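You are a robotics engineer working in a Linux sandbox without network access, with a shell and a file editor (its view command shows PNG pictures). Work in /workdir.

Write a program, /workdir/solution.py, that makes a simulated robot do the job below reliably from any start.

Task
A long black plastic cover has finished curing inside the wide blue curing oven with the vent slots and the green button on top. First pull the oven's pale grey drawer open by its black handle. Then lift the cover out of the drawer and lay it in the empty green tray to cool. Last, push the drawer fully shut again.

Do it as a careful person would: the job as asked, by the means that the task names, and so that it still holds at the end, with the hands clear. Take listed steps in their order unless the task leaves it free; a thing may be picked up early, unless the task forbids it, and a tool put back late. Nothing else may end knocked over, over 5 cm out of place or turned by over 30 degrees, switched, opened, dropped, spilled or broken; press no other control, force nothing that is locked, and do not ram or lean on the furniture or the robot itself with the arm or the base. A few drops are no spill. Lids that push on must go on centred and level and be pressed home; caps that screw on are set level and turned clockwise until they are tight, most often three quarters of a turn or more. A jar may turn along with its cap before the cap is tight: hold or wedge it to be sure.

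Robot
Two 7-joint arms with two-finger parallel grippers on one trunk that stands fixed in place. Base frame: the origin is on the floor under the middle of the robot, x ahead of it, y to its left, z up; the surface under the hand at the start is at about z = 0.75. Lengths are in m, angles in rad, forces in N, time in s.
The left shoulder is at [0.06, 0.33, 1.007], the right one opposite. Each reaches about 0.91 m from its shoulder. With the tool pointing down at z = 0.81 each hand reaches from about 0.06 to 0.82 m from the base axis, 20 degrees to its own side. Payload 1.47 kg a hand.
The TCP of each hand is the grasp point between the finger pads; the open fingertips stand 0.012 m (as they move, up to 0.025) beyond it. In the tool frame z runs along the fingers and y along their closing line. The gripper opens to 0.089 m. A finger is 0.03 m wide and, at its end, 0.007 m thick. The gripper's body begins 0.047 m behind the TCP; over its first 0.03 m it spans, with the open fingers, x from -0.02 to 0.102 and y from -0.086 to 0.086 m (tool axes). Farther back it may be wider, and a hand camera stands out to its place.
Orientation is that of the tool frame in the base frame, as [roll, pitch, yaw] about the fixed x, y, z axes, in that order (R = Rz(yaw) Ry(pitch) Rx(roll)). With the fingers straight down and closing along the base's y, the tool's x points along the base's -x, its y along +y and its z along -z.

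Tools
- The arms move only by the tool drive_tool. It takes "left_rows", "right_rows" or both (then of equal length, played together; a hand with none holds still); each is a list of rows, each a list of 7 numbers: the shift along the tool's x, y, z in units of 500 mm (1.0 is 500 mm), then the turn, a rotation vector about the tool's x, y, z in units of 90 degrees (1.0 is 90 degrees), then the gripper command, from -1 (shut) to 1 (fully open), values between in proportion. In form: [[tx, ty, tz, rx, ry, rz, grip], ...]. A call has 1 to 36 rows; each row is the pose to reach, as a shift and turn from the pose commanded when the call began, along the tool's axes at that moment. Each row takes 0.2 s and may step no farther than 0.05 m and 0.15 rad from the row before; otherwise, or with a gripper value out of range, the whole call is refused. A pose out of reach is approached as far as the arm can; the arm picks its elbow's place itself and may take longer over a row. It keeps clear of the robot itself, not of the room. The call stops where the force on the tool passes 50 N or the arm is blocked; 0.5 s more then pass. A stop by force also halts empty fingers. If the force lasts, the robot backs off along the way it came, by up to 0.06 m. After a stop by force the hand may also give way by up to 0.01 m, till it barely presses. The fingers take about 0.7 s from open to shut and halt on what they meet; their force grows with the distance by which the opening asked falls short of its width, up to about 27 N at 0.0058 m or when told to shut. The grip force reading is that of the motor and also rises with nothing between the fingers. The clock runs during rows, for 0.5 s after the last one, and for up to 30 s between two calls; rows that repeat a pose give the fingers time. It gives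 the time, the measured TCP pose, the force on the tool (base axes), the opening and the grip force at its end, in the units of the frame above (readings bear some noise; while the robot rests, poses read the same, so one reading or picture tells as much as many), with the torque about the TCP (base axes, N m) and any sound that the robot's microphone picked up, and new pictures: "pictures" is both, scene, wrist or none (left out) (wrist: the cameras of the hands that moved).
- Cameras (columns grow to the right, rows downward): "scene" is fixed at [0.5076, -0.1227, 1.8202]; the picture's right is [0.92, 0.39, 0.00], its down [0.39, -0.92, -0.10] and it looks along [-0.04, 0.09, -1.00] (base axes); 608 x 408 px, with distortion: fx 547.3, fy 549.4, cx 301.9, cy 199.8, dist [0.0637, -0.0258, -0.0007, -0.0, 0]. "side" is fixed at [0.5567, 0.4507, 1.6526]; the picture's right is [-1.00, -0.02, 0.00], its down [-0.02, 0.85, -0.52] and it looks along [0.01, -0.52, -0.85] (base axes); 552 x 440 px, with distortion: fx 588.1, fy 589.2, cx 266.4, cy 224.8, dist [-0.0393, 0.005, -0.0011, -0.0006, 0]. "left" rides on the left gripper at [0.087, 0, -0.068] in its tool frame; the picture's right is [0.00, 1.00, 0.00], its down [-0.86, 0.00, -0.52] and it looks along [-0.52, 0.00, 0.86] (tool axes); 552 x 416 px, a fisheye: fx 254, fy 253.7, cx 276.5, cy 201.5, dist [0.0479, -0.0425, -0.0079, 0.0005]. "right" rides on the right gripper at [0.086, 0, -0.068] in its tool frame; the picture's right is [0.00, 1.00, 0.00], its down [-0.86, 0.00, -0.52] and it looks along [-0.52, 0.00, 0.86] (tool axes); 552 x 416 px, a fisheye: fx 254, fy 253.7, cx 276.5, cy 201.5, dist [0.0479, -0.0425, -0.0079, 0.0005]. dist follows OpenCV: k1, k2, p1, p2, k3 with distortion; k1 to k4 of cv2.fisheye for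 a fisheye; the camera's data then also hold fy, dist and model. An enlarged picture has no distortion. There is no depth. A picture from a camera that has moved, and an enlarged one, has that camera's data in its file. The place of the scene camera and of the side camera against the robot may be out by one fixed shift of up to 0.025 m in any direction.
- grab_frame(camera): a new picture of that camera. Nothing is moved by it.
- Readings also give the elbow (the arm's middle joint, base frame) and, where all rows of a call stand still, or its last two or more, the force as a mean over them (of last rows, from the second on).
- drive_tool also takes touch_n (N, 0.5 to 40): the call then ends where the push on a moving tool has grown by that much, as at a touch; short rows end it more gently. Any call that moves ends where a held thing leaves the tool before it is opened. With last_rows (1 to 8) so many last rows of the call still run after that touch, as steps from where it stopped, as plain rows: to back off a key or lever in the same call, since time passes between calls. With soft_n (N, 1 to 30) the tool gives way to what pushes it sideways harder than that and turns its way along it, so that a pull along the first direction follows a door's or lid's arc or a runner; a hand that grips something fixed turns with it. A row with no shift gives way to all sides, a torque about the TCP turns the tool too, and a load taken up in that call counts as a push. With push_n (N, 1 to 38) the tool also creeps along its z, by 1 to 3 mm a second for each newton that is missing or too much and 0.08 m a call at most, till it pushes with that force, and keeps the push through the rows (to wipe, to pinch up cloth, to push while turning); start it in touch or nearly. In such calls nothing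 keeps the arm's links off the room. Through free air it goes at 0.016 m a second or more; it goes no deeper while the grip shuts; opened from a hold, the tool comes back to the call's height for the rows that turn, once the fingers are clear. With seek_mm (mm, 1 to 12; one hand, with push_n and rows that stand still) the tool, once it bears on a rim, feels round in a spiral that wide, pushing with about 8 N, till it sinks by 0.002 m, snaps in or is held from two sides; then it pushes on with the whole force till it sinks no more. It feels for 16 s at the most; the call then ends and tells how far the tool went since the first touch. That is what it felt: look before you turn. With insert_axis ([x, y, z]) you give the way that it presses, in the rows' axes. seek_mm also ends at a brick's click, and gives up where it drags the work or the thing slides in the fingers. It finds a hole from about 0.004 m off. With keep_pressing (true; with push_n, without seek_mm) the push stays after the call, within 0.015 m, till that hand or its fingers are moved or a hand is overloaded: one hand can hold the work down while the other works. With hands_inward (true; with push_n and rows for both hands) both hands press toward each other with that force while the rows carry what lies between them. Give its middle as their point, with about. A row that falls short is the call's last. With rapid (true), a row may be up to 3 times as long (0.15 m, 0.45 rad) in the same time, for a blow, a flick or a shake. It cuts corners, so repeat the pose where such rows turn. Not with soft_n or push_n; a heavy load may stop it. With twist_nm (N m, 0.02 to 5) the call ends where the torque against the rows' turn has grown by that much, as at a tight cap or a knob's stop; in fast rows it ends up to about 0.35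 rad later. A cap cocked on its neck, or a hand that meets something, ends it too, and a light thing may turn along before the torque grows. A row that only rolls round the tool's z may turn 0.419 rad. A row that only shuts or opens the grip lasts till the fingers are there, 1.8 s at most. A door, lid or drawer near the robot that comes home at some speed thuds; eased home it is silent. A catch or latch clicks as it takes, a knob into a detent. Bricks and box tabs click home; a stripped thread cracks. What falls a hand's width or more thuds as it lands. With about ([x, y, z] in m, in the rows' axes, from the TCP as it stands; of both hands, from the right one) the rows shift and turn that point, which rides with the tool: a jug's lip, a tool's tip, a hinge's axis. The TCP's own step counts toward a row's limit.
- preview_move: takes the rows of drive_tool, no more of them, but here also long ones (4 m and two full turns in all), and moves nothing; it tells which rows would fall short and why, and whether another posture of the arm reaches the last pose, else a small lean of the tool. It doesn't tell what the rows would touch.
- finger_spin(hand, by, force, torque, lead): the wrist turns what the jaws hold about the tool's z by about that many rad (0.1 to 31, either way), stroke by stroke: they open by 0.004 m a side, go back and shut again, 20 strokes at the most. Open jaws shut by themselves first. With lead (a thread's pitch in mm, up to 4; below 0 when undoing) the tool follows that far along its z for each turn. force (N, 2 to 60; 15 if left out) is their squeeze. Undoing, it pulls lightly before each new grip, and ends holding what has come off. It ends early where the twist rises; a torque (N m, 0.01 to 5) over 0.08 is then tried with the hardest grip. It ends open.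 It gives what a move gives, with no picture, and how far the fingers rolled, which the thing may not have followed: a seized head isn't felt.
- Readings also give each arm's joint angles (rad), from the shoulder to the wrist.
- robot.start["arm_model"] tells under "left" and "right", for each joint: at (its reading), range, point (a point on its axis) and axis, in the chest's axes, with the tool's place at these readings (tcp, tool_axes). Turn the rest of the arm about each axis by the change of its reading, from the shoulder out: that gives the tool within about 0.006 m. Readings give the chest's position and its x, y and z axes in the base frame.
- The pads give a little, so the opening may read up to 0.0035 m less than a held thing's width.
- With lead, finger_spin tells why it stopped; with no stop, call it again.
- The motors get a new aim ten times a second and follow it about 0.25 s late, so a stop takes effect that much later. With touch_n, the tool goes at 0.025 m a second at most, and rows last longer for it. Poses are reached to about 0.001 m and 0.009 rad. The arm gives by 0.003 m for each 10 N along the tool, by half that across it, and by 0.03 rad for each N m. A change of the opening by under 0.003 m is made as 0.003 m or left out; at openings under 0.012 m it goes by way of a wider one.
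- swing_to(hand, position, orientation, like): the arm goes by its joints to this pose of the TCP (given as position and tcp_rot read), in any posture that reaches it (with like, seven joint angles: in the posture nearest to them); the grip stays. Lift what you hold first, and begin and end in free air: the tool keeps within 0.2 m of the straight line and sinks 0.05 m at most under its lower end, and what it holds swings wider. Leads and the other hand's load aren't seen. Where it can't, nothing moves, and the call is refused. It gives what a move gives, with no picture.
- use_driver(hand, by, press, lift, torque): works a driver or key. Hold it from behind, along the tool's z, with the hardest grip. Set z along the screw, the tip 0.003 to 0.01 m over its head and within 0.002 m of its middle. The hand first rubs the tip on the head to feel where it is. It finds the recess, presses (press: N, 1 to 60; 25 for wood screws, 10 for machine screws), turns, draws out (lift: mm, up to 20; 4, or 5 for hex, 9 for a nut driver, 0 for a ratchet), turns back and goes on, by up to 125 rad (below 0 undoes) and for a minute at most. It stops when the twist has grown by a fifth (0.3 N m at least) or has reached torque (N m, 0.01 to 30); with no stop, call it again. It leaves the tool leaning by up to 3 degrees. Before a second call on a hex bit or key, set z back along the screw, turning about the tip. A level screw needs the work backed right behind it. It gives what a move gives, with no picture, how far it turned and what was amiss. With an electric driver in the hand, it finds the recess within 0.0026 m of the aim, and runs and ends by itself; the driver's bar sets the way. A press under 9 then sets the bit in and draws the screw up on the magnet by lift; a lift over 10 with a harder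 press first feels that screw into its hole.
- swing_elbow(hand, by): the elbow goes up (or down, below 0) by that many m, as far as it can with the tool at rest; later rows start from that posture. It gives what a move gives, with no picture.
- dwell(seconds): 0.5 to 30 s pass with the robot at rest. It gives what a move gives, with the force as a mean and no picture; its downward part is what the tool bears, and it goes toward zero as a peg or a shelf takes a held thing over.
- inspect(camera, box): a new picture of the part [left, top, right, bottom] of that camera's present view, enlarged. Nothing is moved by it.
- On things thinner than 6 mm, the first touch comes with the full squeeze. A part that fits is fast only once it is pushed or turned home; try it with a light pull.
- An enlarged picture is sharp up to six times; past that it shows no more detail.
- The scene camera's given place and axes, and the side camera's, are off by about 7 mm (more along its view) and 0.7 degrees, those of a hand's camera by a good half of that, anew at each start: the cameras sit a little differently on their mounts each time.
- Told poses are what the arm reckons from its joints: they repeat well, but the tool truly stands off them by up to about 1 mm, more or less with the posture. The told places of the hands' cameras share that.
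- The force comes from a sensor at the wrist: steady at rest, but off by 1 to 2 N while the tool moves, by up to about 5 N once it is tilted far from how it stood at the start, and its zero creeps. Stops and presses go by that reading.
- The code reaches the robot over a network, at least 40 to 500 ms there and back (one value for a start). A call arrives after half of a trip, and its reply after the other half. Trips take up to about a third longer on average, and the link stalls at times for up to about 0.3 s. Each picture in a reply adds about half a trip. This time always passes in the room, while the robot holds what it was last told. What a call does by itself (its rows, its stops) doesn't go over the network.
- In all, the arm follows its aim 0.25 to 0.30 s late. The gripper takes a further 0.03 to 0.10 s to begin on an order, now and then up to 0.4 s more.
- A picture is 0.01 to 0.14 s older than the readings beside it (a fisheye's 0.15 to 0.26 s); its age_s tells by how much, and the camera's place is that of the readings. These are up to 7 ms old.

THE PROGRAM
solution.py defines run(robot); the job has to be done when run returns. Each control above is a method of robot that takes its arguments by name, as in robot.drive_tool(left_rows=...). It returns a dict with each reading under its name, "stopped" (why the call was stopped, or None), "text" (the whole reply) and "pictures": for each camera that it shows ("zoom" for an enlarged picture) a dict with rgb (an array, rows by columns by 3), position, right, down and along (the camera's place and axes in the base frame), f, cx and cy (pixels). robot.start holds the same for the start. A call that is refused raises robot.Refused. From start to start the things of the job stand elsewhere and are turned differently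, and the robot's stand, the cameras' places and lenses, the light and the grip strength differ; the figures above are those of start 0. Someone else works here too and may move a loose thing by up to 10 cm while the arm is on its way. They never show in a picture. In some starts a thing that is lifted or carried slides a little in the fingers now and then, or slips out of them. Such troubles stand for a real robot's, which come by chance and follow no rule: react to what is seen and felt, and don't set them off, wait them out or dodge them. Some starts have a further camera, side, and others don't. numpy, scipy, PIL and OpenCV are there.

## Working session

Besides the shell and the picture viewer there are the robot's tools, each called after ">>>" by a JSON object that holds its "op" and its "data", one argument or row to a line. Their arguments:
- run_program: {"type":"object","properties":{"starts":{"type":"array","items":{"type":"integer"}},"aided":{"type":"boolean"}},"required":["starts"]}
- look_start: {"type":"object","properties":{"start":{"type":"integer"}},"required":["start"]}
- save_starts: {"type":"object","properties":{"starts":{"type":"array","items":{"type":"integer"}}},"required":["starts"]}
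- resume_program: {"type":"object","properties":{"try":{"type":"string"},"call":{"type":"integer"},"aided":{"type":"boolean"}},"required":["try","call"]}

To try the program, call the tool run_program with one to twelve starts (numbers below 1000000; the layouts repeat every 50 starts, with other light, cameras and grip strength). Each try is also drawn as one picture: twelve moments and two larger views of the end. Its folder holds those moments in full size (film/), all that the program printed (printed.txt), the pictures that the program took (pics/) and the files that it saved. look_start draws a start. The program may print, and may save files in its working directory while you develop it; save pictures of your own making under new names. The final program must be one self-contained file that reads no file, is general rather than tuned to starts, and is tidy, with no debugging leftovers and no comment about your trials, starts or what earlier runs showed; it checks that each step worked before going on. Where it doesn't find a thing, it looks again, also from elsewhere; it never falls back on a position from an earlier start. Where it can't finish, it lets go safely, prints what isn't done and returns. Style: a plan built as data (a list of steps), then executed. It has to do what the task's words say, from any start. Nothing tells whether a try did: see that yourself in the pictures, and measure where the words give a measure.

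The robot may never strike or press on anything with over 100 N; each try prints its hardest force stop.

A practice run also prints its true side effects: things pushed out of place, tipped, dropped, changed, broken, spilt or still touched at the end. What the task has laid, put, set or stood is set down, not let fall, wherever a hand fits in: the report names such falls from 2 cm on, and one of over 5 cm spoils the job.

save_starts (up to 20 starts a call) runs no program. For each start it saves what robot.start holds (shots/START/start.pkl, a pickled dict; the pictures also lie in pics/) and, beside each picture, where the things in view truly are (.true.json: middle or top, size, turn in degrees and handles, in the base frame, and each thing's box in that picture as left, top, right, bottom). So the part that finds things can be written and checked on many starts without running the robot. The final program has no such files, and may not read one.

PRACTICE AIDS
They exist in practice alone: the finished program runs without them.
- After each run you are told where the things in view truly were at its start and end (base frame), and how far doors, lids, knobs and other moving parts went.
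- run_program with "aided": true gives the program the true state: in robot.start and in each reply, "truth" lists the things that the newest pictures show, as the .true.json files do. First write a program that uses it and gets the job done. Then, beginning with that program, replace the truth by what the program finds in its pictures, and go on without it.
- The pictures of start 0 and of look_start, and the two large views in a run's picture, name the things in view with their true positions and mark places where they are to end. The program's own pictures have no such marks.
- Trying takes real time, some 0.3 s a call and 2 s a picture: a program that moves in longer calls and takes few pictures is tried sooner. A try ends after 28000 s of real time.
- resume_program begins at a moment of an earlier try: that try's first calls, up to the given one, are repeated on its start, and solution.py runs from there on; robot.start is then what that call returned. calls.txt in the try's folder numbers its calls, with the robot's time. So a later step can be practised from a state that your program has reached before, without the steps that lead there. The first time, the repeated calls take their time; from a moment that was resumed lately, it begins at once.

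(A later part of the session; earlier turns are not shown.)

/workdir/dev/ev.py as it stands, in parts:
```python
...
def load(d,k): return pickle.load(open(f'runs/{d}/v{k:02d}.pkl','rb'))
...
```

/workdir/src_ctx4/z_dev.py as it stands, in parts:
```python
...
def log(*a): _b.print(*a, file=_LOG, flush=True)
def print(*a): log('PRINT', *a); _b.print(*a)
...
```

```bash
cd /workdir && cat > dev/tmp.py <<'EOF'
exec(open('dev/ev.py').read())
S=pickle.load(open(sorted(glob.glob('shots/*/start.pkl'))[0],'rb')); print(np.array(S['arm_model']['right']['range']).T)
for d in ('023_start75','023_start67','023_start51'):
    print(d)
    for k in (0,1,2,3,4,5,7,8,9):
        L=load(d,k)
        if 'right_joint angles' in L: print(k,np.array(L['right_joint angles']),np.array(L['right_position']),np.array(L['right_elbow']))
print('start postures')
for p in sorted(glob.glob('shots/*/start.pkl'),key=lambda p:int(p.split('/')[1]))[:30]:
    S=pickle.load(open(p,'rb')); print(p.split('/')[1],np.array(S['right_joint angles']).round(1),np.array(S['right_position']).round(2),'|',np.array(S['left_joint angles']).round(1))
EOF
python3 dev/tmp.py
```

```text
[[-3.054 -2.025 -3.054 -0.052 -3.054 -1.658 -3.054]
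 [ 3.054  2.059  3.054  3.159  3.054  3.107  3.054]]
023_start75
0 [ 2.358 -0.433 -1.635  1.92  -0.922  0.953 -2.04 ] [ 0.58 -0.07  1.02] [ 0.186 -0.382  1.272]
1 [ 2.817 -0.785 -2.138  1.635 -1.431  0.815 -1.84 ] [ 0.713 -0.068  0.919] [ 0.289 -0.361  1.194]
2 [ 2.34  -0.794 -1.946  1.415 -0.405  1.295 -1.239] [ 0.663 -0.264  0.981] [ 0.25  -0.456  1.199]
3 [ 1.449 -0.595 -1.141  2.274 -0.248  1.023 -1.096] [ 0.464 -0.203  0.98 ] [ 0.089 -0.481  1.262]
4 [ 2.651 -0.391 -1.897  1.899 -0.134  0.88  -0.803] [0.487 0.037 0.981] [ 0.196 -0.346  1.271]
5 [ 2.873 -0.773 -2.173  1.29  -0.332  1.178 -0.979] [ 0.656 -0.045  0.979] [ 0.289 -0.348  1.196]
7 [ 2.669 -1.25  -1.457  1.279 -1.07   1.499 -0.703] [ 0.655 -0.071  0.98 ] [ 0.33  -0.41   1.105]
8 [ 2.716 -1.21  -1.424  1.606 -1.084  1.365 -0.344] [0.535 0.05  0.981] [ 0.329 -0.395  1.118]
9 [ 2.868 -1.239 -1.494  1.229 -1.091  1.454 -0.569] [0.625 0.029 0.979] [ 0.34  -0.354  1.106]
023_start67
0 [ 1.506  0.113 -1.009  1.977 -0.222  0.688 -2.48 ] [ 0.58  -0.069  1.02 ] [ 0.108 -0.272  1.295]
1 [ 1.     0.641 -0.675  1.735  0.197  0.288 -2.765] [ 0.717 -0.068  0.919] [ 0.2   -0.173  1.217]
2 [ 0.468  0.588 -0.723  1.353  0.728  1.443 -1.894] [ 0.668 -0.271  0.981] [ 0.25  -0.273  1.229]
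3 [ 0.887 -0.262 -0.714  2.26   0.204  1.025 -1.494] [ 0.468 -0.211  0.979] [ 0.063 -0.381  1.3  ]
4 [ 1.045  0.164 -0.471  1.895  0.452  0.953 -1.227] [0.487 0.029 0.979] [ 0.128 -0.261  1.288]
5 [ 0.658  0.627 -0.503  1.25   0.653  1.297 -1.497] [ 0.657 -0.051  0.98 ] [ 0.241 -0.222  1.217]
7 [ 0.965  0.885 -0.565  1.073  0.447  1.297 -1.112] [0.594 0.08  0.886] [ 0.228 -0.136  1.158]
8 [ 1.018  0.806 -0.532  1.201  0.398  1.229 -1.077] [0.57  0.09  0.886] [ 0.21  -0.137  1.177]
9 [ 0.73   0.967 -0.442  0.904  0.541  1.274 -1.239] [0.661 0.055 0.885] [ 0.275 -0.168  1.134]
023_start51
0 [ 1.487  0.115 -0.991  1.976 -0.222  0.689 -2.482] [ 0.58 -0.07  1.02] [ 0.109 -0.272  1.295]
1 [ 1.063  0.693 -0.707  1.669  0.218  0.335 -2.721] [ 0.713 -0.031  0.92 ] [ 0.196 -0.156  1.207]
2 [ 0.553  0.613 -0.764  1.34   0.768  1.436 -1.85 ] [ 0.67  -0.231  0.981] [ 0.249 -0.256  1.225]
3 [ 1.03  -0.234 -0.766  2.231  0.204  1.    -1.414] [ 0.471 -0.173  0.98 ] [ 0.075 -0.375  1.301]
4 [ 1.203  0.264 -0.606  1.796  0.527  0.981 -1.22 ] [0.487 0.067 0.98 ] [ 0.13  -0.231  1.279]
5 [ 0.703  0.702 -0.529  1.143  0.693  1.321 -1.445] [ 0.659 -0.011  0.98 ] [ 0.248 -0.206  1.202]
7 [ 0.897  0.962 -0.531  0.956  0.691  1.215 -1.185] [0.616 0.136 0.89 ] [ 0.247 -0.139  1.138]
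8 [ 1.025  0.792 -0.515  1.253  0.651  1.079 -1.187] [0.566 0.144 0.889] [ 0.207 -0.138  1.18 ]
9 [ 0.654  0.962 -0.375  0.983  0.873  1.127 -1.45 ] [0.682 0.084 0.886] [ 0.285 -0.182  1.134]
start postures
0 [-1.4  0.5  1.8  1.9 -0.5  1.4 -2.7] [ 0.53 -0.3   1.03] | [ 0.7 -0.2 -0.1  2.  -0.   1.3 -2.5]
1 [ 1.4 -0.6 -0.8  2.1 -0.4  1.5 -2.4] [ 0.42 -0.2   1.07] | [ 0.7 -0.2 -0.2  2.1 -0.   1.2 -2.7]
2 [ 1.5 -0.4 -0.9  2.  -0.3  1.4 -2.4] [ 0.43 -0.16  1.05] | [ 0.8 -0.2 -0.3  2.  -0.1  1.3 -2.6]
3 [ 1.5 -0.4 -0.9  2.  -0.3  1.4 -2.4] [ 0.43 -0.16  1.06] | [ 0.7 -0.4 -0.3  2.1 -0.1  1.4 -2.7]
4 [-1.1  0.6  1.4  1.8 -0.6  1.3 -2.6] [ 0.57 -0.28  0.96] | [ 0.7 -0.2 -0.2  2.1 -0.   1.2 -2.6]
5 [-0.9  0.7  1.4  1.7 -0.8  1.4 -2.5] [ 0.59 -0.23  0.96] | [ 0.7 -0.3 -0.3  2.2 -0.1  1.3 -2.7]
6 [ 1.4 -0.6 -0.8  2.2 -0.4  1.4 -2.4] [ 0.42 -0.2   1.02] | [ 0.5 -0.1  0.   1.9  0.   1.3 -2.6]
7 [ 0.5 -0.1  0.   2.   0.   1.2 -2.6] [ 0.45 -0.11  1.02] | [ 1.5 -0.8 -0.8  2.1 -0.6  1.6 -2.3]
8 [ 1.4 -0.6 -0.8  2.1 -0.4  1.5 -2.4] [ 0.41 -0.21  1.07] | [ 2.  -0.9 -1.4  1.7 -0.9  1.6 -2.5]
9 [-1.   0.7  1.4  1.7 -0.7  1.3 -2.6] [ 0.59 -0.3   0.97] | [ 0.7 -0.3 -0.3  2.1 -0.1  1.4 -2.7]
10 [ 1.5 -0.5 -0.9  2.1 -0.4  1.4 -2.4] [ 0.43 -0.18  1.05] | [ 0.7 -0.4 -0.3  2.1 -0.1  1.4 -2.7]
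11 [ 1.4 -0.2 -1.1  2.1 -0.2  1.2 -2.8] [ 0.49 -0.24  0.99] | [ 0.9 -0.2 -0.4  2.  -0.1  1.3 -2.6]
12 [ 1.9 -0.7 -1.6  1.8 -0.7  1.4 -2.6] [ 0.56 -0.31  0.98] | [ 0.8 -0.1 -0.3  2.1 -0.   1.2 -2.6]
13 [ 1.4 -0.6 -0.8  2.2 -0.4  1.4 -2.4] [ 0.41 -0.21  1.03] | [ 0.7 -0.3 -0.2  2.1 -0.1  1.2 -2.7]
14 [ 1.4 -0.6 -0.8  2.1 -0.4  1.5 -2.4] [ 0.41 -0.21  1.06] | [ 2.2 -0.6 -1.6  1.9 -0.6  1.3 -2.4]
15 [ 1.2 -0.3 -1.   2.  -0.3  1.3 -2.8] [ 0.49 -0.29  1.03] | [ 0.3  0.1  0.2  1.9 -0.   1.2 -2.7]
16 [ 1.3 -0.8 -0.7  2.2 -0.5  1.6 -2.4] [ 0.38 -0.27  1.06] | [ 0.2  0.1  0.2  2.  -0.   1.1 -2.8]
17 [ 1.5 -0.3 -0.9  2.  -0.2  1.4 -2.5] [ 0.44 -0.15  1.06] | [ 1.7 -0.4 -1.3  2.1 -0.4  1.2 -2.5]
18 [-0.4  0.4  0.8  1.6 -0.3  1.2 -2.7] [ 0.6  -0.19  0.98] | [ 0.9 -0.4 -0.5  2.1 -0.2  1.4 -2.6]
19 [ 1.3 -0.7 -0.7  2.2 -0.5  1.5 -2.4] [ 0.39 -0.25  1.07] | [ 0.7 -0.3 -0.3  2.1 -0.1  1.4 -2.7]
20 [-1.2  0.4  1.6  1.9 -0.5  1.2 -2.6] [ 0.53 -0.23  0.98] | [ 1.9 -0.7 -1.6  1.8 -0.7  1.4 -2.6]
21 [ 0.7 -0.1 -0.3  2.1 -0.   1.1 -2.7] [ 0.47 -0.17  0.97] | [ 0.7 -0.3 -0.3  2.2 -0.1  1.3 -2.7]
22 [ 1.3 -0.8 -0.7  2.2 -0.5  1.6 -2.4] [ 0.38 -0.27  1.06] | [ 0.7 -0.3 -0.3  2.1 -0.1  1.3 -2.7]
23 [ 1.2 -0.5 -1.   2.1 -0.4  1.3 -2.8] [ 0.46 -0.32  1.02] | [ 0.7 -0.2 -0.2  2.1 -0.   1.2 -2.6]
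24 [-0.9  0.7  1.5  1.8 -0.7  1.4 -2.4] [ 0.56 -0.2   0.97] | [ 1.3 -0.4 -1.1  2.1 -0.4  1.2 -2.7]
25 [ 1.4 -0.6 -0.8  2.2 -0.4  1.4 -2.4] [ 0.41 -0.22  1.04] | [ 0.7 -0.3 -0.3  2.2 -0.1  1.2 -2.7]
26 [ 1.4 -0.6 -0.8  2.1 -0.4  1.5 -2.4] [ 0.41 -0.21  1.07] | [ 0.   0.2  0.3  1.8 -0.1  1.2 -2.8]
27 [ 1.4 -0.4 -0.9  2.2 -0.4  1.3 -2.4] [ 0.43 -0.17  1.01] | [ 0.7 -0.4 -0.3  2.2 -0.1  1.3 -2.7]
28 [ 1.5 -0.2 -1.2  2.1 -0.2  1.1 -2.7] [ 0.49 -0.22  0.96] | [ 0.6 -0.5 -0.3  2.3 -0.1  1.3 -2.7]
29 [ 1.4 -0.4 -1.   2.2 -0.4  1.2 -2.6] [ 0.46 -0.23  0.98] | [ 0.7 -0.2 -0.2  2.1 -0.1  1.3 -2.7]
```

```bash
cd /workdir && grep -h -o -E "^ +[0-9]+ [0-9.]+ [a-z_/]+ .*(short by|at its end)[^]]*" runs/01[6-9]*/log.txt runs/02*/log.txt | sed -E "s/^ +[0-9]+ [0-9.]+ //; s/\[[-0-9., ]+\]//g; s/F +w [0-9.]+//; s/row [0-9]+:?//g; s/short by [0-9.]+ m and [0-9.]+ rad//g" | cut -c1-150 | sort | uniq -c | sort -rn | head; cat > dev/tmp.py <<'EOF'
exec(open('dev/ev.py').read())
R=[];Lq=[]
for d in sorted(glob.glob('runs/01[7-9]*')+glob.glob('runs/02*')):
    d=d[5:]; Q=[]
    for f in sorted(glob.glob(f'runs/{d}/v*.pkl')):
        L=pickle.load(open(f,'rb')); Q.append(L['right_joint angles']); l=L['left_joint angles']
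    Q=np.array(Q); R.append(Q); Lq.append(l)
    if abs(Q[:,0]).max()>1.7 or abs(Q[:,2]).max()>1.9: print(d,Q[0,:3],Q[:,0].min(),Q[:,0].max(),Q[:,2].min(),Q[:,2].max())
R=np.vstack(R); print(R.min(0),R.max(0)); print(np.min(Lq,0),np.max(Lq,0))
L=load('023_start67',int(re.findall(r'VIEW (\d+) call \d+ move_cover/view right',open('runs/023_start67/log.txt').read())[0])); print(L['right_joint angles'],L['right_position'])
EOF
python3 dev/tmp.py
```

```text
      7 relocate/take/look_from/travel/move    ['right hand out of reach, approached as far as the arm can:  ( joint 1 at its end (1 is at the shoulder); )'
      3 set_aside/shift/carry/move    ['right hand out of reach, approached as far as the arm can:  ( the arm is stretched; )'
      1 shut_drawer/feel   stopped in  (right hand): the force on the tool changed by as much as ['right hand out of reach, approached as far as the arm can: 
      1 shut_drawer/feel    ['right hand out of reach, approached as far as the arm can:  ( the arm is stretched; )', 'heard: click'
      1 shut_drawer/feel    ['right hand out of reach, approached as far as the arm can:  ( the arm is stretched; )'
018_start57 [ 1.471  0.106 -0.972] 0.623 1.925 -1.178 -0.129
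018_start59 [ 1.702  0.169 -1.227] 0.443 2.149 -1.354 -0.026
018_start60 [-0.773  0.351  1.449] -2.429 -0.236 0.941 2.557
018_start62 [ 2.433 -0.25  -1.806] 0.339 2.829 -2.288 -0.044
018_start63 [ 1.508  0.113 -1.012] 0.333 1.817 -1.012 0.101
019_start59 [ 1.696  0.166 -1.222] 0.738 2.861 -2.25 -0.579
019_start62 [ 2.44  -0.251 -1.81 ] 0.365 2.843 -2.311 -0.737
020_start59 [ 1.696  0.166 -1.222] 0.731 2.896 -2.19 -0.597
020_start62 [ 2.436 -0.25  -1.808] 0.379 2.845 -2.311 -0.792
020_start77 [ 1.501  0.106 -1.004] 0.365 2.316 -1.497 -0.424
021_start102 [ 1.501  0.108 -1.005] 0.469 2.808 -2.073 -0.468
021_start109 [ 1.482  0.108 -0.984] 0.424 1.936 -1.304 -0.003
021_start112 [ 1.761  0.197 -1.297] 0.11 2.875 -2.101 -0.295
022_start102 [ 1.504  0.112 -1.009] 0.482 2.866 -2.154 -0.442
022_start111 [ 1.47   0.106 -0.969] 0.733 2.672 -2.011 -0.473
022_start119 [ 1.475  0.108 -0.977] 0.506 2.824 -2.101 -0.508
023_start127 [ 1.496  0.11  -1.   ] 0.358 2.253 -1.471 -0.48
023_start64 [-0.778  0.394  1.478] -1.592 0.827 -0.082 1.969
023_start71 [ 1.497  0.117 -1.004] 0.281 1.745 -1.093 -0.044
023_start74 [-0.787  0.536  1.567] -1.51 0.641 0.068 1.936
023_start75 [ 2.358 -0.433 -1.635] 1.449 2.878 -2.173 -1.141
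[-2.429 -1.257 -2.311  0.73  -1.768  0.157 -2.798] [2.896 1.243 2.557 2.637 1.267 1.639 1.66 ]
[-1.326 -1.098 -2.159  1.712  0.108  1.59  -2.735] [ 1.257  0.55   0.473  2.34   0.997  2.405 -1.618]
[1.187, -0.028, -0.496, 2.108, 0.332, 0.86, -1.072] [0.4231, 0.029, 0.9809]
```

```bash
cd /workdir; ls; wc -l src/*; cat build.sh; cat src/a_base.py
```

```text
build.sh
dev
pics
runs
shots
solution.py
src
src_ctx3
src_ctx4
start0
   75 src/a_base.py
  326 src/b_see.py
  254 src/c_plan.py
  472 src/d_act.py
   57 src/z_dev.py
 1184 total
#!/bin/bash
cd /workdir; cat src/a_base.py src/b_see.py src/c_plan.py src/d_act.py > solution.py
[ "$1" = dev ] && cat src/z_dev.py >> solution.py
python3 -m py_compile solution.py && rm -rf __pycache__; wc -l solution.py
"""Open the curing oven's drawer, lay the cover in the green tray, shut the drawer."""
import functools
import itertools
from dataclasses import dataclass, replace

import cv2
import numpy as np
from scipy.ndimage import map_coordinates
from scipy.spatial.transform import Rotation

X, Y, Z = np.eye(3)
BENCH = 0.75
FULL_OPENING = 0.0887


class Trouble(Exception):
    """A step did not work and cannot be retried any further."""


# ---------------------------------------------------------------- geometry

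def unit(v):
    return v / (np.linalg.norm(v, axis=-1, keepdims=True) + 1e-12)


def turn(axis, degrees):
    return Rotation.from_rotvec(np.radians(degrees) * np.asarray(axis, float)).as_matrix()


def aim(fingers, across):
    """Tool axes with z along `fingers` and x as near to `across` as can be."""
    z = unit(np.asarray(fingers, float))
    x = unit(across - z * (across @ z))
    return np.c_[x, np.cross(z, x), z]


def placed(points, pose):
    """Points of a thing's own frame in the base frame; pose is (x, y, yaw), or many of them."""
    pose = np.asarray(pose, float)[..., None, :]
    c, s = np.cos(pose[..., 2]), np.sin(pose[..., 2])
    x = c * points[:, 0] - s * points[:, 1] + pose[..., 0]
    y = s * points[:, 0] + c * points[:, 1] + pose[..., 1]
    return np.stack([x, y, np.broadcast_to(points[:, 2], x.shape)], -1)


def rectangle(half, pose):
    """Corners of a rectangle with these half sizes (x, y) at a pose."""
    return placed(np.r_[half, 0] * [(1, 1, 0), (1, -1, 0), (-1, -1, 0), (-1, 1, 0)], pose)


def box_edges(low, high, step=0.006):
    """Points along the twelve edges of a box."""
    ticks = [np.linspace(a, b, max(2, int(np.ceil((b - a) / step)) + 1)) for a, b in zip(low, high)]
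    points = np.stack(np.meshgrid(*ticks, indexing="ij"), -1).reshape(-1, 3)
    return points[(np.isclose(points, low) | np.isclose(points, high)).sum(1) >= 2]


def tip_reach(opening):
    """How far the fingertips stand beyond the TCP at this opening."""
    return np.sqrt(0.055 ** 2 - (opening / 2 - 0.0089) ** 2) - 0.030


def gripper_boxes(opening):
    """Boxes round the two fingers, and round the rest of the gripper, in tool axes."""
    tip, half, link = tip_reach(opening), opening / 2, 0.053 + 0.39 * opening
    fingers = [((-0.015, half, tip - 0.013), (0.015, half + 0.007, tip)),
               ((-0.016, half, tip - 0.045), (0.016, half + 0.0135, tip - 0.013))]
    body = [((-0.017, half, tip - 0.058), (0.017, half + 0.02, tip - 0.04)),
            ((-0.017, half, tip - 0.07), (0.017, (link + half + 0.02) / 2, tip - 0.055)),
            ((-0.008, half, tip - 0.09), (0.008, link, tip - 0.068)),
            ((-0.028, 0, -0.1), (0.028, 0.054, -0.044)),
            ((-0.039, 0, -0.2), (0.039, 0.054, -0.1)),
            ((-0.06, 0, -0.135), (0, 0.018, -0.083)),
            ((0.065, 0, -0.105), (0.11, 0.016, -0.048))]
    return [[box_edges(*box) * (1, side, 1) for box in part for side in (1, -1)] for part in (fingers, body)]
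```

```bash
cd /workdir; cat src/d_act.py
```

```text
# ---------------------------------------------------------------- the hands

CRUISE = 0.92
HOVER = 0.11
OVERHEAD = turn(X, 20) @ DOWN
FORWARD = turn(Y, -38) @ aim(-Z, -X)
SIDELONG = turn(X, -68) @ aim(-Z, -Y)


class Miss(Trouble):
    """One attempt went wrong in a way that another look and another attempt can mend."""


class Hand:
    """One arm, moved along straight lines."""

    def __init__(self, robot, side):
        self.robot, self.side, self.reply = robot, side, robot.start
        self.opening = FULL_OPENING
        self.mount = np.zeros(6)

    @property
    def position(self):
        return np.array(self.reply[self.side + "_position"])

    @property
    def axes(self):
        return Rotation.from_euler("xyz", self.reply[self.side + "_tcp_rot"]).as_matrix()

    @property
    def width(self):
        return self.reply[self.side + "_width"]

    def drive(self, position=None, axes=None, opening=None, step=0.035, settle=0, **options):
        """Go straight to a pose; returns why the move was stopped, or None."""
        position = self.position if position is None else position
        axes = self.axes if axes is None else axes
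        self.opening = self.opening if opening is None else min(opening, FULL_OPENING)
        grip = float(2 * self.opening / FULL_OPENING - 1)
        while True:
            shift = (position - self.position) @ self.axes
            twist = Rotation.from_matrix(self.axes.T @ axes).as_rotvec()
            count = int(max(np.linalg.norm(shift) / step, np.linalg.norm(twist) / 0.12)) + 1
            shares = [min(1, row / count) for row in range(1, count + settle + 1)]
            rows = [[*map(float, share * np.r_[shift / 0.5, twist / (np.pi / 2)]), grip] for share in shares[:36]]
            before = self.position
            self.reply = self.robot.drive_tool(**{self.side + "_rows": rows}, **options)
            if self.reply["stopped"] or count <= 36 or np.linalg.norm(self.position - before) < 0.01:
                return self.reply["stopped"]

    def move(self, position=None, axes=None, opening=None, **options):
        """A move through free air, which has to arrive."""
        stopped = self.drive(position, axes, opening, **options)
        if stopped:
            raise Miss(stopped)
        if position is not None and np.linalg.norm(self.position - position) > 0.015:
            raise Miss("the hand did not get where it was sent")

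    def feel(self, position, axes=None, force=5):
        """Creep toward a pose till something is touched; returns how far short of it the hand is."""
        way = unit(position - self.position)
        self.drive(position, axes, step=0.005, touch_n=force)
        return (position - self.position) @ way

    def rise(self, height):
        if self.position[2] < height - 0.005:
            self.move(within_reach(np.r_[self.position[:2], height], self.axes))

    def travel(self, position, axes, opening=None):
        """Go to a pose over the top of everything on the bench."""
        position = within_reach(position, axes)
        if np.linalg.norm((position - self.position)[:2]) > 0.03:
            self.rise(CRUISE)
        if position[2] < CRUISE - 0.015:
            self.move(within_reach(np.r_[position[:2], np.clip(self.position[2], CRUISE, 0.95)], axes), axes, opening)
        self.move(position, axes, opening, settle=2)

    def view(self):
        picture = self.robot.grab_frame(camera=self.side)
        return View({**self.reply, "pictures": picture["pictures"]}, self.side, self.mount)

    def look_from(self, position, axes):
        self.travel(position, axes, FULL_OPENING)
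        return self.view()

    def holds(self, width):
        return self.opening == 0 and width / 2 < self.width < width + 0.008

    def check_hold(self, width):
        if not self.holds(width):
            raise Miss("the thing slipped out of the fingers")

    def carry(self, position, axes, width, step=0.02, **options):
        self.move(position, axes, step=step, **options)
        self.check_hold(width)

    def let_go(self):
        """Set down whatever is held, open the fingers a little and rise clear."""
        self.drive(settle=3)
        if self.opening == 0 and self.width > 0.0015:
            self.feel(np.r_[self.position[:2], BENCH + 0.02])
            self.drive(opening=max(self.width + 0.01, 0.02), settle=2)
        self.drive(within_reach(np.r_[self.position[:2], max(self.position[2], CRUISE)], self.axes), step=0.015)


# ---------------------------------------------------------------- the job

OVEN_LOOKOUTS = [(0.58, -0.07, 1.02), (0.55, -0.3, 1.02), (0.5, 0.13, 1.02), (0.42, -0.07, 1.05)]
BENCH_LOOKOUTS = [(-0.14, -0.2), (-0.34, -0.14), (-0.32, 0.1), (-0.15, 0.02)]
ROUGH_SPANS = (0.012, 0.009, 0.006, 0.004, 0.003, 0.002)
ALL_WAYS = range(-100, 80, 10)


class Job:
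    """What is known about the bench, and the steps that work on it."""

    def __init__(self, robot):
        self.hand, self.watcher = Hand(robot, "right"), Hand(robot, "left")
        self.oven = self.tray = self.cover = self.bench = None
        self.things, self.views, self.homes = [], [], {}
        self.failed_grips = []
        self.drawn = 0.0

    # ---- looking

    def spot(self, x, y=0.0):
        """The pose of a place given in the oven's frame."""
        return np.r_[self.oven.point(x, y)[:2], self.oven.pose[2]]

    def look_down(self, x, y):
        """A view from over a place given in the oven's frame."""
        return self.hand.look_from(self.oven.point(x, y, 0.23), self.oven.axes @ OVERHEAD)

    def find_oven(self):
        hand = self.hand
        for x, y, z in OVEN_LOOKOUTS:
            hand.mount[:] = 0
            views = [hand.look_from(np.array([x, y, z]), turn(Y, 10) @ FORWARD)]
            for oven in search(views, OVEN, (x + 0.22, y, 0), (0.2, 0.24), range(-20, 21, 5), step=0.01):
                views.append(hand.look_from(oven.point(-0.09, 0, 0.17), oven.axes @ FORWARD))
                refine(views, [oven], [oven.pose, hand.mount], ROUGH_SPANS)
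                if match(views, OVEN, oven.pose[None], BENCH, 0.004)[0] > 0.6:
                    return oven, views
        raise Trouble("the oven was not found")

    def find_tray(self):
        views = self.views
        for x, y in [(-0.42, 0.1), (-0.45, 0.25), (-0.45, -0.1), (-0.45, -0.3)]:
            for tray in search(views, TRAY, self.spot(x, y), (0.16, 0.22), ALL_WAYS, step=0.014):
                return tray
            views = [self.look_down(x, y - 0.05), self.watcher.view()]
        raise Trouble("the green tray was not found")

    def find_cover(self):
        """Look for the cover in the drawer, in the tray and on the things between, first where it was last."""
        pan = self.spot((PLATE_BACK + PAN_BACK) / 2 - self.drawn)
        places = [(pan, (0.065, 0.09), [PAN_FLOOR], lookout) for lookout in ((-0.11, -0.07), (-0.15, 0.02))]
        for x, y in (self.oven.local(self.tray.point())[:2], (-0.28, 0.08), (-0.28, -0.15)):
            places.append((self.spot(x, y), (0.15, 0.16), [TRAY_FLOOR, 0.016, 0.028], (x, y - 0.07)))
        if self.cover:
            places.sort(key=lambda place: np.hypot(*(self.cover.pose - place[0])[:2]))
        views = []
        for middle, reach, feet, lookout in places:
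            views = views[-1:] + [self.look_down(*lookout)]
            found = [cover for foot in feet for cover in search(views, COVER, middle, reach, ALL_WAYS, BENCH + foot)]
            if found:
                cover = max(found, key=lambda cover: match(views, COVER, cover.pose[None], cover.foot, 0.0015)[0])
                refine(views, [cover], [cover.pose])
                return cover
        raise Trouble("the cover was not found")

    def sight(self, thing, views, reach):
        """Update the thing's pose if the views show it within `reach` of where it was last known."""
        kind = thing.kind
        yaws = [yaw for yaw in range(-90, 90, 10) if abs(yaw) <= (kind.period / 2 if reach > 0.03 else 10)]
        taken = [other.solid() for other in self.others(thing) if kind is not COVER]
        step = 0.012 if kind is TRAY else 0.007
        for found in search(views, kind, thing.pose, (reach, reach), yaws, thing.foot, step, count=3, trust=0.15):
            if (clearances(found.point(), taken) > 0.01).all():
                refine(views, [found], [found.pose])
                thing.pose = found.pose
                return True
        return False

    def find_again(self, thing):
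        """Look from three sides for a thing round its last known place; it is taken to have turned least."""
        x, y, _ = self.oven.local(thing.point())
        views = [self.look_down(x + dx, y + dy) for dx, dy in ((0.03, -0.15), (-0.09, -0.03), (0, -0.05))]
        if not self.sight(thing, views, 0.14):
            raise Trouble(f"the {thing.kind.name} was not found again")
        period = np.radians(thing.kind.period)
        thing.pose[2] -= period * np.round((thing.pose[2] - self.homes[thing][2]) / period)

    def look_at_drawer(self):
        """Measure by its front plate how far the drawer stands out; unseen, it stays as it was felt."""
        oven = self.oven
        for x, y in ((-0.09, 0), (-0.13, -0.06)):
            views = [self.hand.look_from(oven.point(x - self.drawn, y, 0.17), oven.axes @ FORWARD)]
            for plate in search(views, DRAWER, self.spot(-TRAVEL / 2), (TRAVEL / 2 + 0.01, 0), (0,), step=0.004):
                refine(views, [plate], [plate.pose])
                self.drawn = -oven.local(plate.point())[0]
                return

    # ---- what stands where

    def others(self, thing):
        return [other for other in self.things if other is not thing]

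    def walls(self):
        """The oven and, with all the space in front of it, the drawer's front plate."""
        return [(self.oven, (OVEN_FRONT, -OVEN_HALF - 0.005), (OVEN_BACK, OVEN_HALF + 0.005), OVEN_TOP + 0.004),
                (self.oven, (-1, -PLATE_HALF), (PLATE_BACK - self.drawn, PLATE_HALF), PLATE_TOP + 0.001)]

    def solids(self, without):
        """Everything that the gripper has to keep off, but for one thing."""
        drawer = [(PLATE_FRONT, PLATE_BACK, PLATE_HALF, PLATE_TOP + 0.001),
                  (-HANDLE_BAR / 2, PLATE_FRONT, HANDLE_HALF, HANDLE_Z + HANDLE_BAR / 2),
                  (PLATE_BACK, PLATE_BACK + 0.008, PAN_HALF, PAN_LIP + 0.004),
                  (PAN_BACK - 0.008, PAN_BACK, PAN_HALF, PAN_LIP + 0.004)]
        x, y = TRAY.width / 2, TRAY.length / 2
        return (self.walls()[:1]
                + [(self.oven, (front - self.drawn, -half), (back - self.drawn, half), top) for front, back, half, top in drawer]
                + [(self.tray, (s * x - 0.006, -y), (s * x + 0.006, y), TRAY.height) for s in (-1, 1)]
                + [(self.tray, (-x, s * y - 0.006), (x, s * y + 0.006), TRAY.height) for s in (-1, 1)]
                + [thing.solid() for thing in self.others(without) if thing is not self.tray])

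    def bed(self):
        """The cover as it is to lie in the tray."""
        return Thing(COVER, self.tray.pose.copy(), BENCH + TRAY_FLOOR)

    def in_tray(self, cover):
        corners = abs(self.tray.local(cover.corners(-0.006)))[:, :2]
        return (corners < (TRAY.width / 2 - 0.008, TRAY.length / 2 - 0.008)).all()

    # ---- handling

    def choose_grip(self, thing, goal):
        """The best grip on the thing; one at a place where the fingers have failed counts as worse."""
        options = [*straddles(thing.kind), *(pinches(COVER) if thing.kind is COVER else ())]
        options = [(cost + 12 * self.failed_grips.count(grip.place), grip) for cost, grip in options]
        grip = best_grip(options, thing, goal, self.solids(thing))
        if not grip:
            raise Trouble(f"no clear grip on the {thing.kind.name} is in reach")
        return grip

    def take(self, thing, goal, attempt):
        """Grip a thing that is to go to `goal`, after a last look from just above; returns the grip."""
        hand, name = self.hand, thing.kind.name
        for _ in range(4):
            grip, before = self.choose_grip(thing, goal), thing.pose.copy()
            position, axes = grip.at(thing)
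            view = hand.look_from(position + HOVER * Z - 0.015 * self.oven.axes[:, 0], axes)
            if not self.sight(thing, [view], 0.014):
                raise Miss(f"the {name} is not where it was")
            if np.hypot(*(thing.pose - before)[:2]) < 0.005 and abs(thing.pose[2] - before[2]) < 0.08:
                break
        position, axes = grip.at(thing)
        position = position + (0, 0.0015, -0.0015)[attempt % 3] * axes[:, 1]
        hand.move(within_reach(position + HOVER * Z, axes), axes, grip.opening, settle=1)
        hand.move(position + 0.05 * Z, axes, step=0.02, settle=1)
        if hand.feel(position, axes) < 0.005 + 0.002 * min(attempt, 2):
            hand.move(opening=0, settle=2)
        if not hand.holds(grip.width):
            self.failed_grips.append(grip.place)
            raise Miss(f"the fingers did not get hold of the {name}")
        return grip

    def set_down(self, goal, grip, slack):
        """Lower the held thing till it rests and let go; False, still holding it, if it rests over `slack` too high."""
        hand = self.hand
        position, axes = grip.settled().at(goal)
        if hand.position[2] > position[2] + 0.05:
            hand.carry(position + 0.045 * Z, axes, grip.width)
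        short = hand.feel(position - 0.012 * Z, axes) - 0.012
        if short > 0.006 and hand.holds(grip.width):
            short = hand.feel(position - 0.012 * Z, axes, 9) - 0.012
        hand.check_hold(grip.width)
        if short > slack:
            return False
        hand.move(opening=grip.release, settle=2)
        hand.move(within_reach(np.r_[hand.position[:2], position[2] + HOVER], axes), step=0.015)
        return True

    def lift_out(self, cover, grip):
        """Raise the held cover out of the drawer, or off whatever it lies on."""
        hand = self.hand
        position, axes = grip.at(cover)
        way = [(position + 0.02 * Z, axes), (position + (BENCH + PLATE_TOP + 0.04 - cover.foot) * Z, axes)]
        if self.oven.local(cover.point())[0] > PLATE_BACK - self.drawn:
            way[1:] = way_out(cover, grip, self.oven, self.walls())
        for position, axes in way:
            hand.carry(position, axes, grip.width, 0.005, touch_n=12)

    def lay_in_tray(self, grip):
        """Carry the held cover over the tray, which the other hand's camera watches, and set it down."""
        hand = self.hand
        height = max(hand.position[2], BENCH + PLATE_TOP + 0.055)
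        for _ in range(4):
            position, axes = grip.settled().at(self.bed())
            hand.carry(within_reach(np.r_[position[:2], height], axes), axes, grip.width, 0.03)
            before = self.tray.pose.copy()
            self.sight(self.tray, [self.watcher.view()], 0.13)
            if np.hypot(*(self.tray.pose - before)[:2]) < 0.015 and self.set_down(self.bed(), grip, 0.018):
                return
            hand.rise(height)
        raise Miss("the cover does not rest on the tray's floor")

    # ---- the steps; each is told how many attempts at it have failed

    def survey(self, attempt):
        """Find the oven, the tray and the things in front of the drawer; learn both cameras' mounts."""
        hand, watcher = self.hand, self.watcher
        watcher.drive(np.array([0.38, 0.45, 1.1]), SIDELONG)
        self.oven, slanted = self.find_oven()
        self.views = [self.look_down(x, y) for x, y in BENCH_LOOKOUTS]
        refine(slanted + self.views, [self.oven], [self.oven.pose, hand.mount], ROUGH_SPANS)
        self.tray = self.find_tray()
        self.things = [self.tray] + search(self.views, BOARD, self.spot(-0.38, -0.05), (0.14, 0.2), ALL_WAYS, step=0.012)
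        found = [thing for kind in (PAD, SPONGE, BRUSH) for thing in search(self.views, kind, self.spot(-0.2), (0.16, 0.26), ALL_WAYS[::2])]
        for thing in found + search(self.views, LAMP, self.spot(-0.2), (0.16, 0.24), range(-45, 45, 15), step=0.006, count=4):
            if clearances(thing.point(), [other.solid() for other in self.things]).min() > 0.015:
                self.things.append(thing)
        everything = [self.oven] + self.things
        refine(slanted + self.views, everything, [thing.pose for thing in everything] + [hand.mount])
        self.homes = {thing: thing.pose.copy() for thing in self.things}
        self.bench = BenchMap(self.views, self.things, self.oven)
        watcher.drive(self.tray.point() + (0, 0.3, 0.33), SIDELONG, settle=2)
        refine([watcher.view()], [self.tray], [watcher.mount], ROUGH_SPANS)

    def relocate(self, attempt, thing, pose, tolerance):
        """Carry a thing, low over the bench, to a pose, unless it is already that near to it."""
        hand, name, goal = self.hand, thing.kind.name, replace(thing, pose=pose)
        if attempt:
            self.find_again(thing)
        if np.linalg.norm(thing.corners() - goal.corners(), axis=1).max() < tolerance:
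            return
        if clearances(goal.rim(), self.solids(thing)).min() < 0 or free_travel(self.oven, goal) < self.drawn:
            raise Trouble(f"the place for the {name} is not free")
        grip = self.take(thing, goal, attempt)
        carried = squared(replace(goal, pose=np.r_[grip.pose_under(hand)[:2], pose[2]]), self.oven.pose[2])
        _, route, lift = best_route(self.bench, carried, self.bench.heights(self.others(thing)), pose[None, :2])
        try:
            for waypoint, step in zip(np.c_[route, (carried.pose[2], carried.pose[2], pose[2])], (0.01, 0.02, 0.02)):
                position, axes = grip.settled().at(replace(goal, pose=waypoint))
                hand.carry(position + lift * Z, axes, grip.width, step)
            if not self.set_down(goal, grip, 0.03):
                raise Miss(f"the {name} does not rest on the bench there")
        finally:
            thing.pose = grip.pose_under(hand)
        hand.move(opening=FULL_OPENING, settle=2)
        if not self.sight(thing, [hand.view()], 0.02) or np.linalg.norm(thing.corners() - goal.corners(), axis=1).max() > 0.015:
            raise Miss(f"the {name} is not where it was put")

    def open_drawer(self, attempt):
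        hand, oven = self.hand, self.oven
        room = min(free_travel(oven, thing) for thing in self.things)
        travel = min(TRAVEL + 0.02, max(room, min(WANTED_TRAVEL, room + 0.04)))
        if attempt:
            self.look_at_drawer()
        handle = oven.point(-self.drawn, 0, HANDLE_Z)
        for tilt in range(35, 61, 5):
            axes = oven.axes @ turn(Y, -tilt) @ DOWN
            if stretch(handle - 0.013 * axes[:, 2], axes) < ARM_LENGTH - 0.01:
                break
        hand.travel(handle - 0.08 * axes[:, 2], axes, 0.028)
        hand.move(handle - 0.045 * axes[:, 2], axes, step=0.02)
        try:
            if hand.feel(handle - 0.013 * axes[:, 2], axes, 8) > 0.005:
                raise Miss("the fingers met something on their way to the handle")
            hand.drive(opening=0, settle=3, soft_n=4)
            if not hand.holds(HANDLE_BAR):
                raise Miss("the fingers missed the handle")
            start = hand.position
            hand.feel(start - (travel - self.drawn) * oven.axes[:, 0], axes, 14 + 3 * attempt)
            self.drawn += (start - hand.position) @ oven.axes[:, 0]
            gripped = hand.holds(HANDLE_BAR)
        finally:
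            hand.drive(opening=0.023, settle=1)
            hand.drive(hand.position - 0.07 * axes[:, 2], step=0.02)
        if not gripped or self.drawn < min(travel, TRAVEL) - 0.01 * (1 + attempt):
            raise Miss("the drawer did not come out far enough")

    def move_cover(self, attempt):
        hand = self.hand
        cover = self.cover = self.find_cover()
        grip = self.take(cover, self.bed(), attempt)
        try:
            self.lift_out(cover, grip)
            self.lay_in_tray(grip)
        finally:
            cover.pose = grip.pose_under(hand)
        self.cover = self.find_cover()
        if not self.sight(self.tray, [hand.view(), self.watcher.view()], 0.13):
            self.find_again(self.tray)
        if not self.in_tray(self.cover):
            raise Miss("the cover does not lie inside the tray")

    def shut_drawer(self, attempt):
        hand, oven = self.hand, self.oven
        axes = oven.axes @ turn(Y, -45) @ DOWN

        def against(out):
            return oven.point(PLATE_FRONT - out - 0.005, 0, 0.069) - tip_reach(0) * axes[:, 2]

        self.look_at_drawer()
        hand.travel(against(self.drawn + 0.025) + 0.04 * Z, axes, 0)
        hand.move(against(self.drawn + 0.012), axes, step=0.015)
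        felt = self.drawn = max(0, hand.feel(against(-0.014), axes, 12 + 3 * attempt) - 0.014)
        hand.move(hand.position - 0.04 * oven.axes[:, 0] + 0.05 * Z, step=0.02)
        self.look_at_drawer()
        if max(felt, self.drawn) > 0.005:
            raise Miss("the drawer is not fully shut")

    def withdraw(self, attempt):
        self.hand.travel(np.array([0.45, -0.3, 1.03]), DOWN, FULL_OPENING)


# ---------------------------------------------------------------- the plan

@dataclass
class Step:
    """One step of the plan; where it is `vital` and fails, the steps after it are left undone."""
    text: str
    action: object
    arguments: tuple = ()
    vital: bool = False
    attempts: int = 7


def make_plan(job):
    moves = make_room(job.bench, job.things, job.oven)
    aside = [Step(f"set the {thing.kind.name} aside", job.relocate, (thing, pose, 0.005)) for thing, pose in moves]
    back = [Step(f"put the {thing.kind.name} back", job.relocate, (thing, job.homes[thing], 0.012)) for thing, _ in moves]
    return [*aside,
            Step("pull the drawer open", job.open_drawer, vital=True, attempts=4),
            Step("lay the cover in the green tray", job.move_cover, vital=True),
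            Step("push the drawer shut", job.shut_drawer, attempts=4),
            *reversed(back),
            Step("take the hand clear", job.withdraw)]


def perform(job, step):
    """Try a step till it has worked; after a failed attempt the hand is empty and clear."""
    for attempt in range(step.attempts):
        try:
            step.action(attempt, *step.arguments)
            return True
        except (Trouble, ValueError, job.hand.robot.Refused) as trouble:
            print(f"{step.text}: {trouble}")
            job.hand.let_go()
            if not isinstance(trouble, Miss):
                break
    return False


def execute(job, plan):
    for index, step in enumerate(plan):
        if not perform(job, step):
            for undone in plan[index:] if step.vital else [step]:
                print("Not done:", undone.text)
            if step.vital:
                return


def run(robot):
    job = Job(robot)
    if perform(job, Step("look over the bench", job.survey, attempts=2)):
        execute(job, make_plan(job))
    else:
        print("Not done: the drawer was not opened and the cover was not moved")
```

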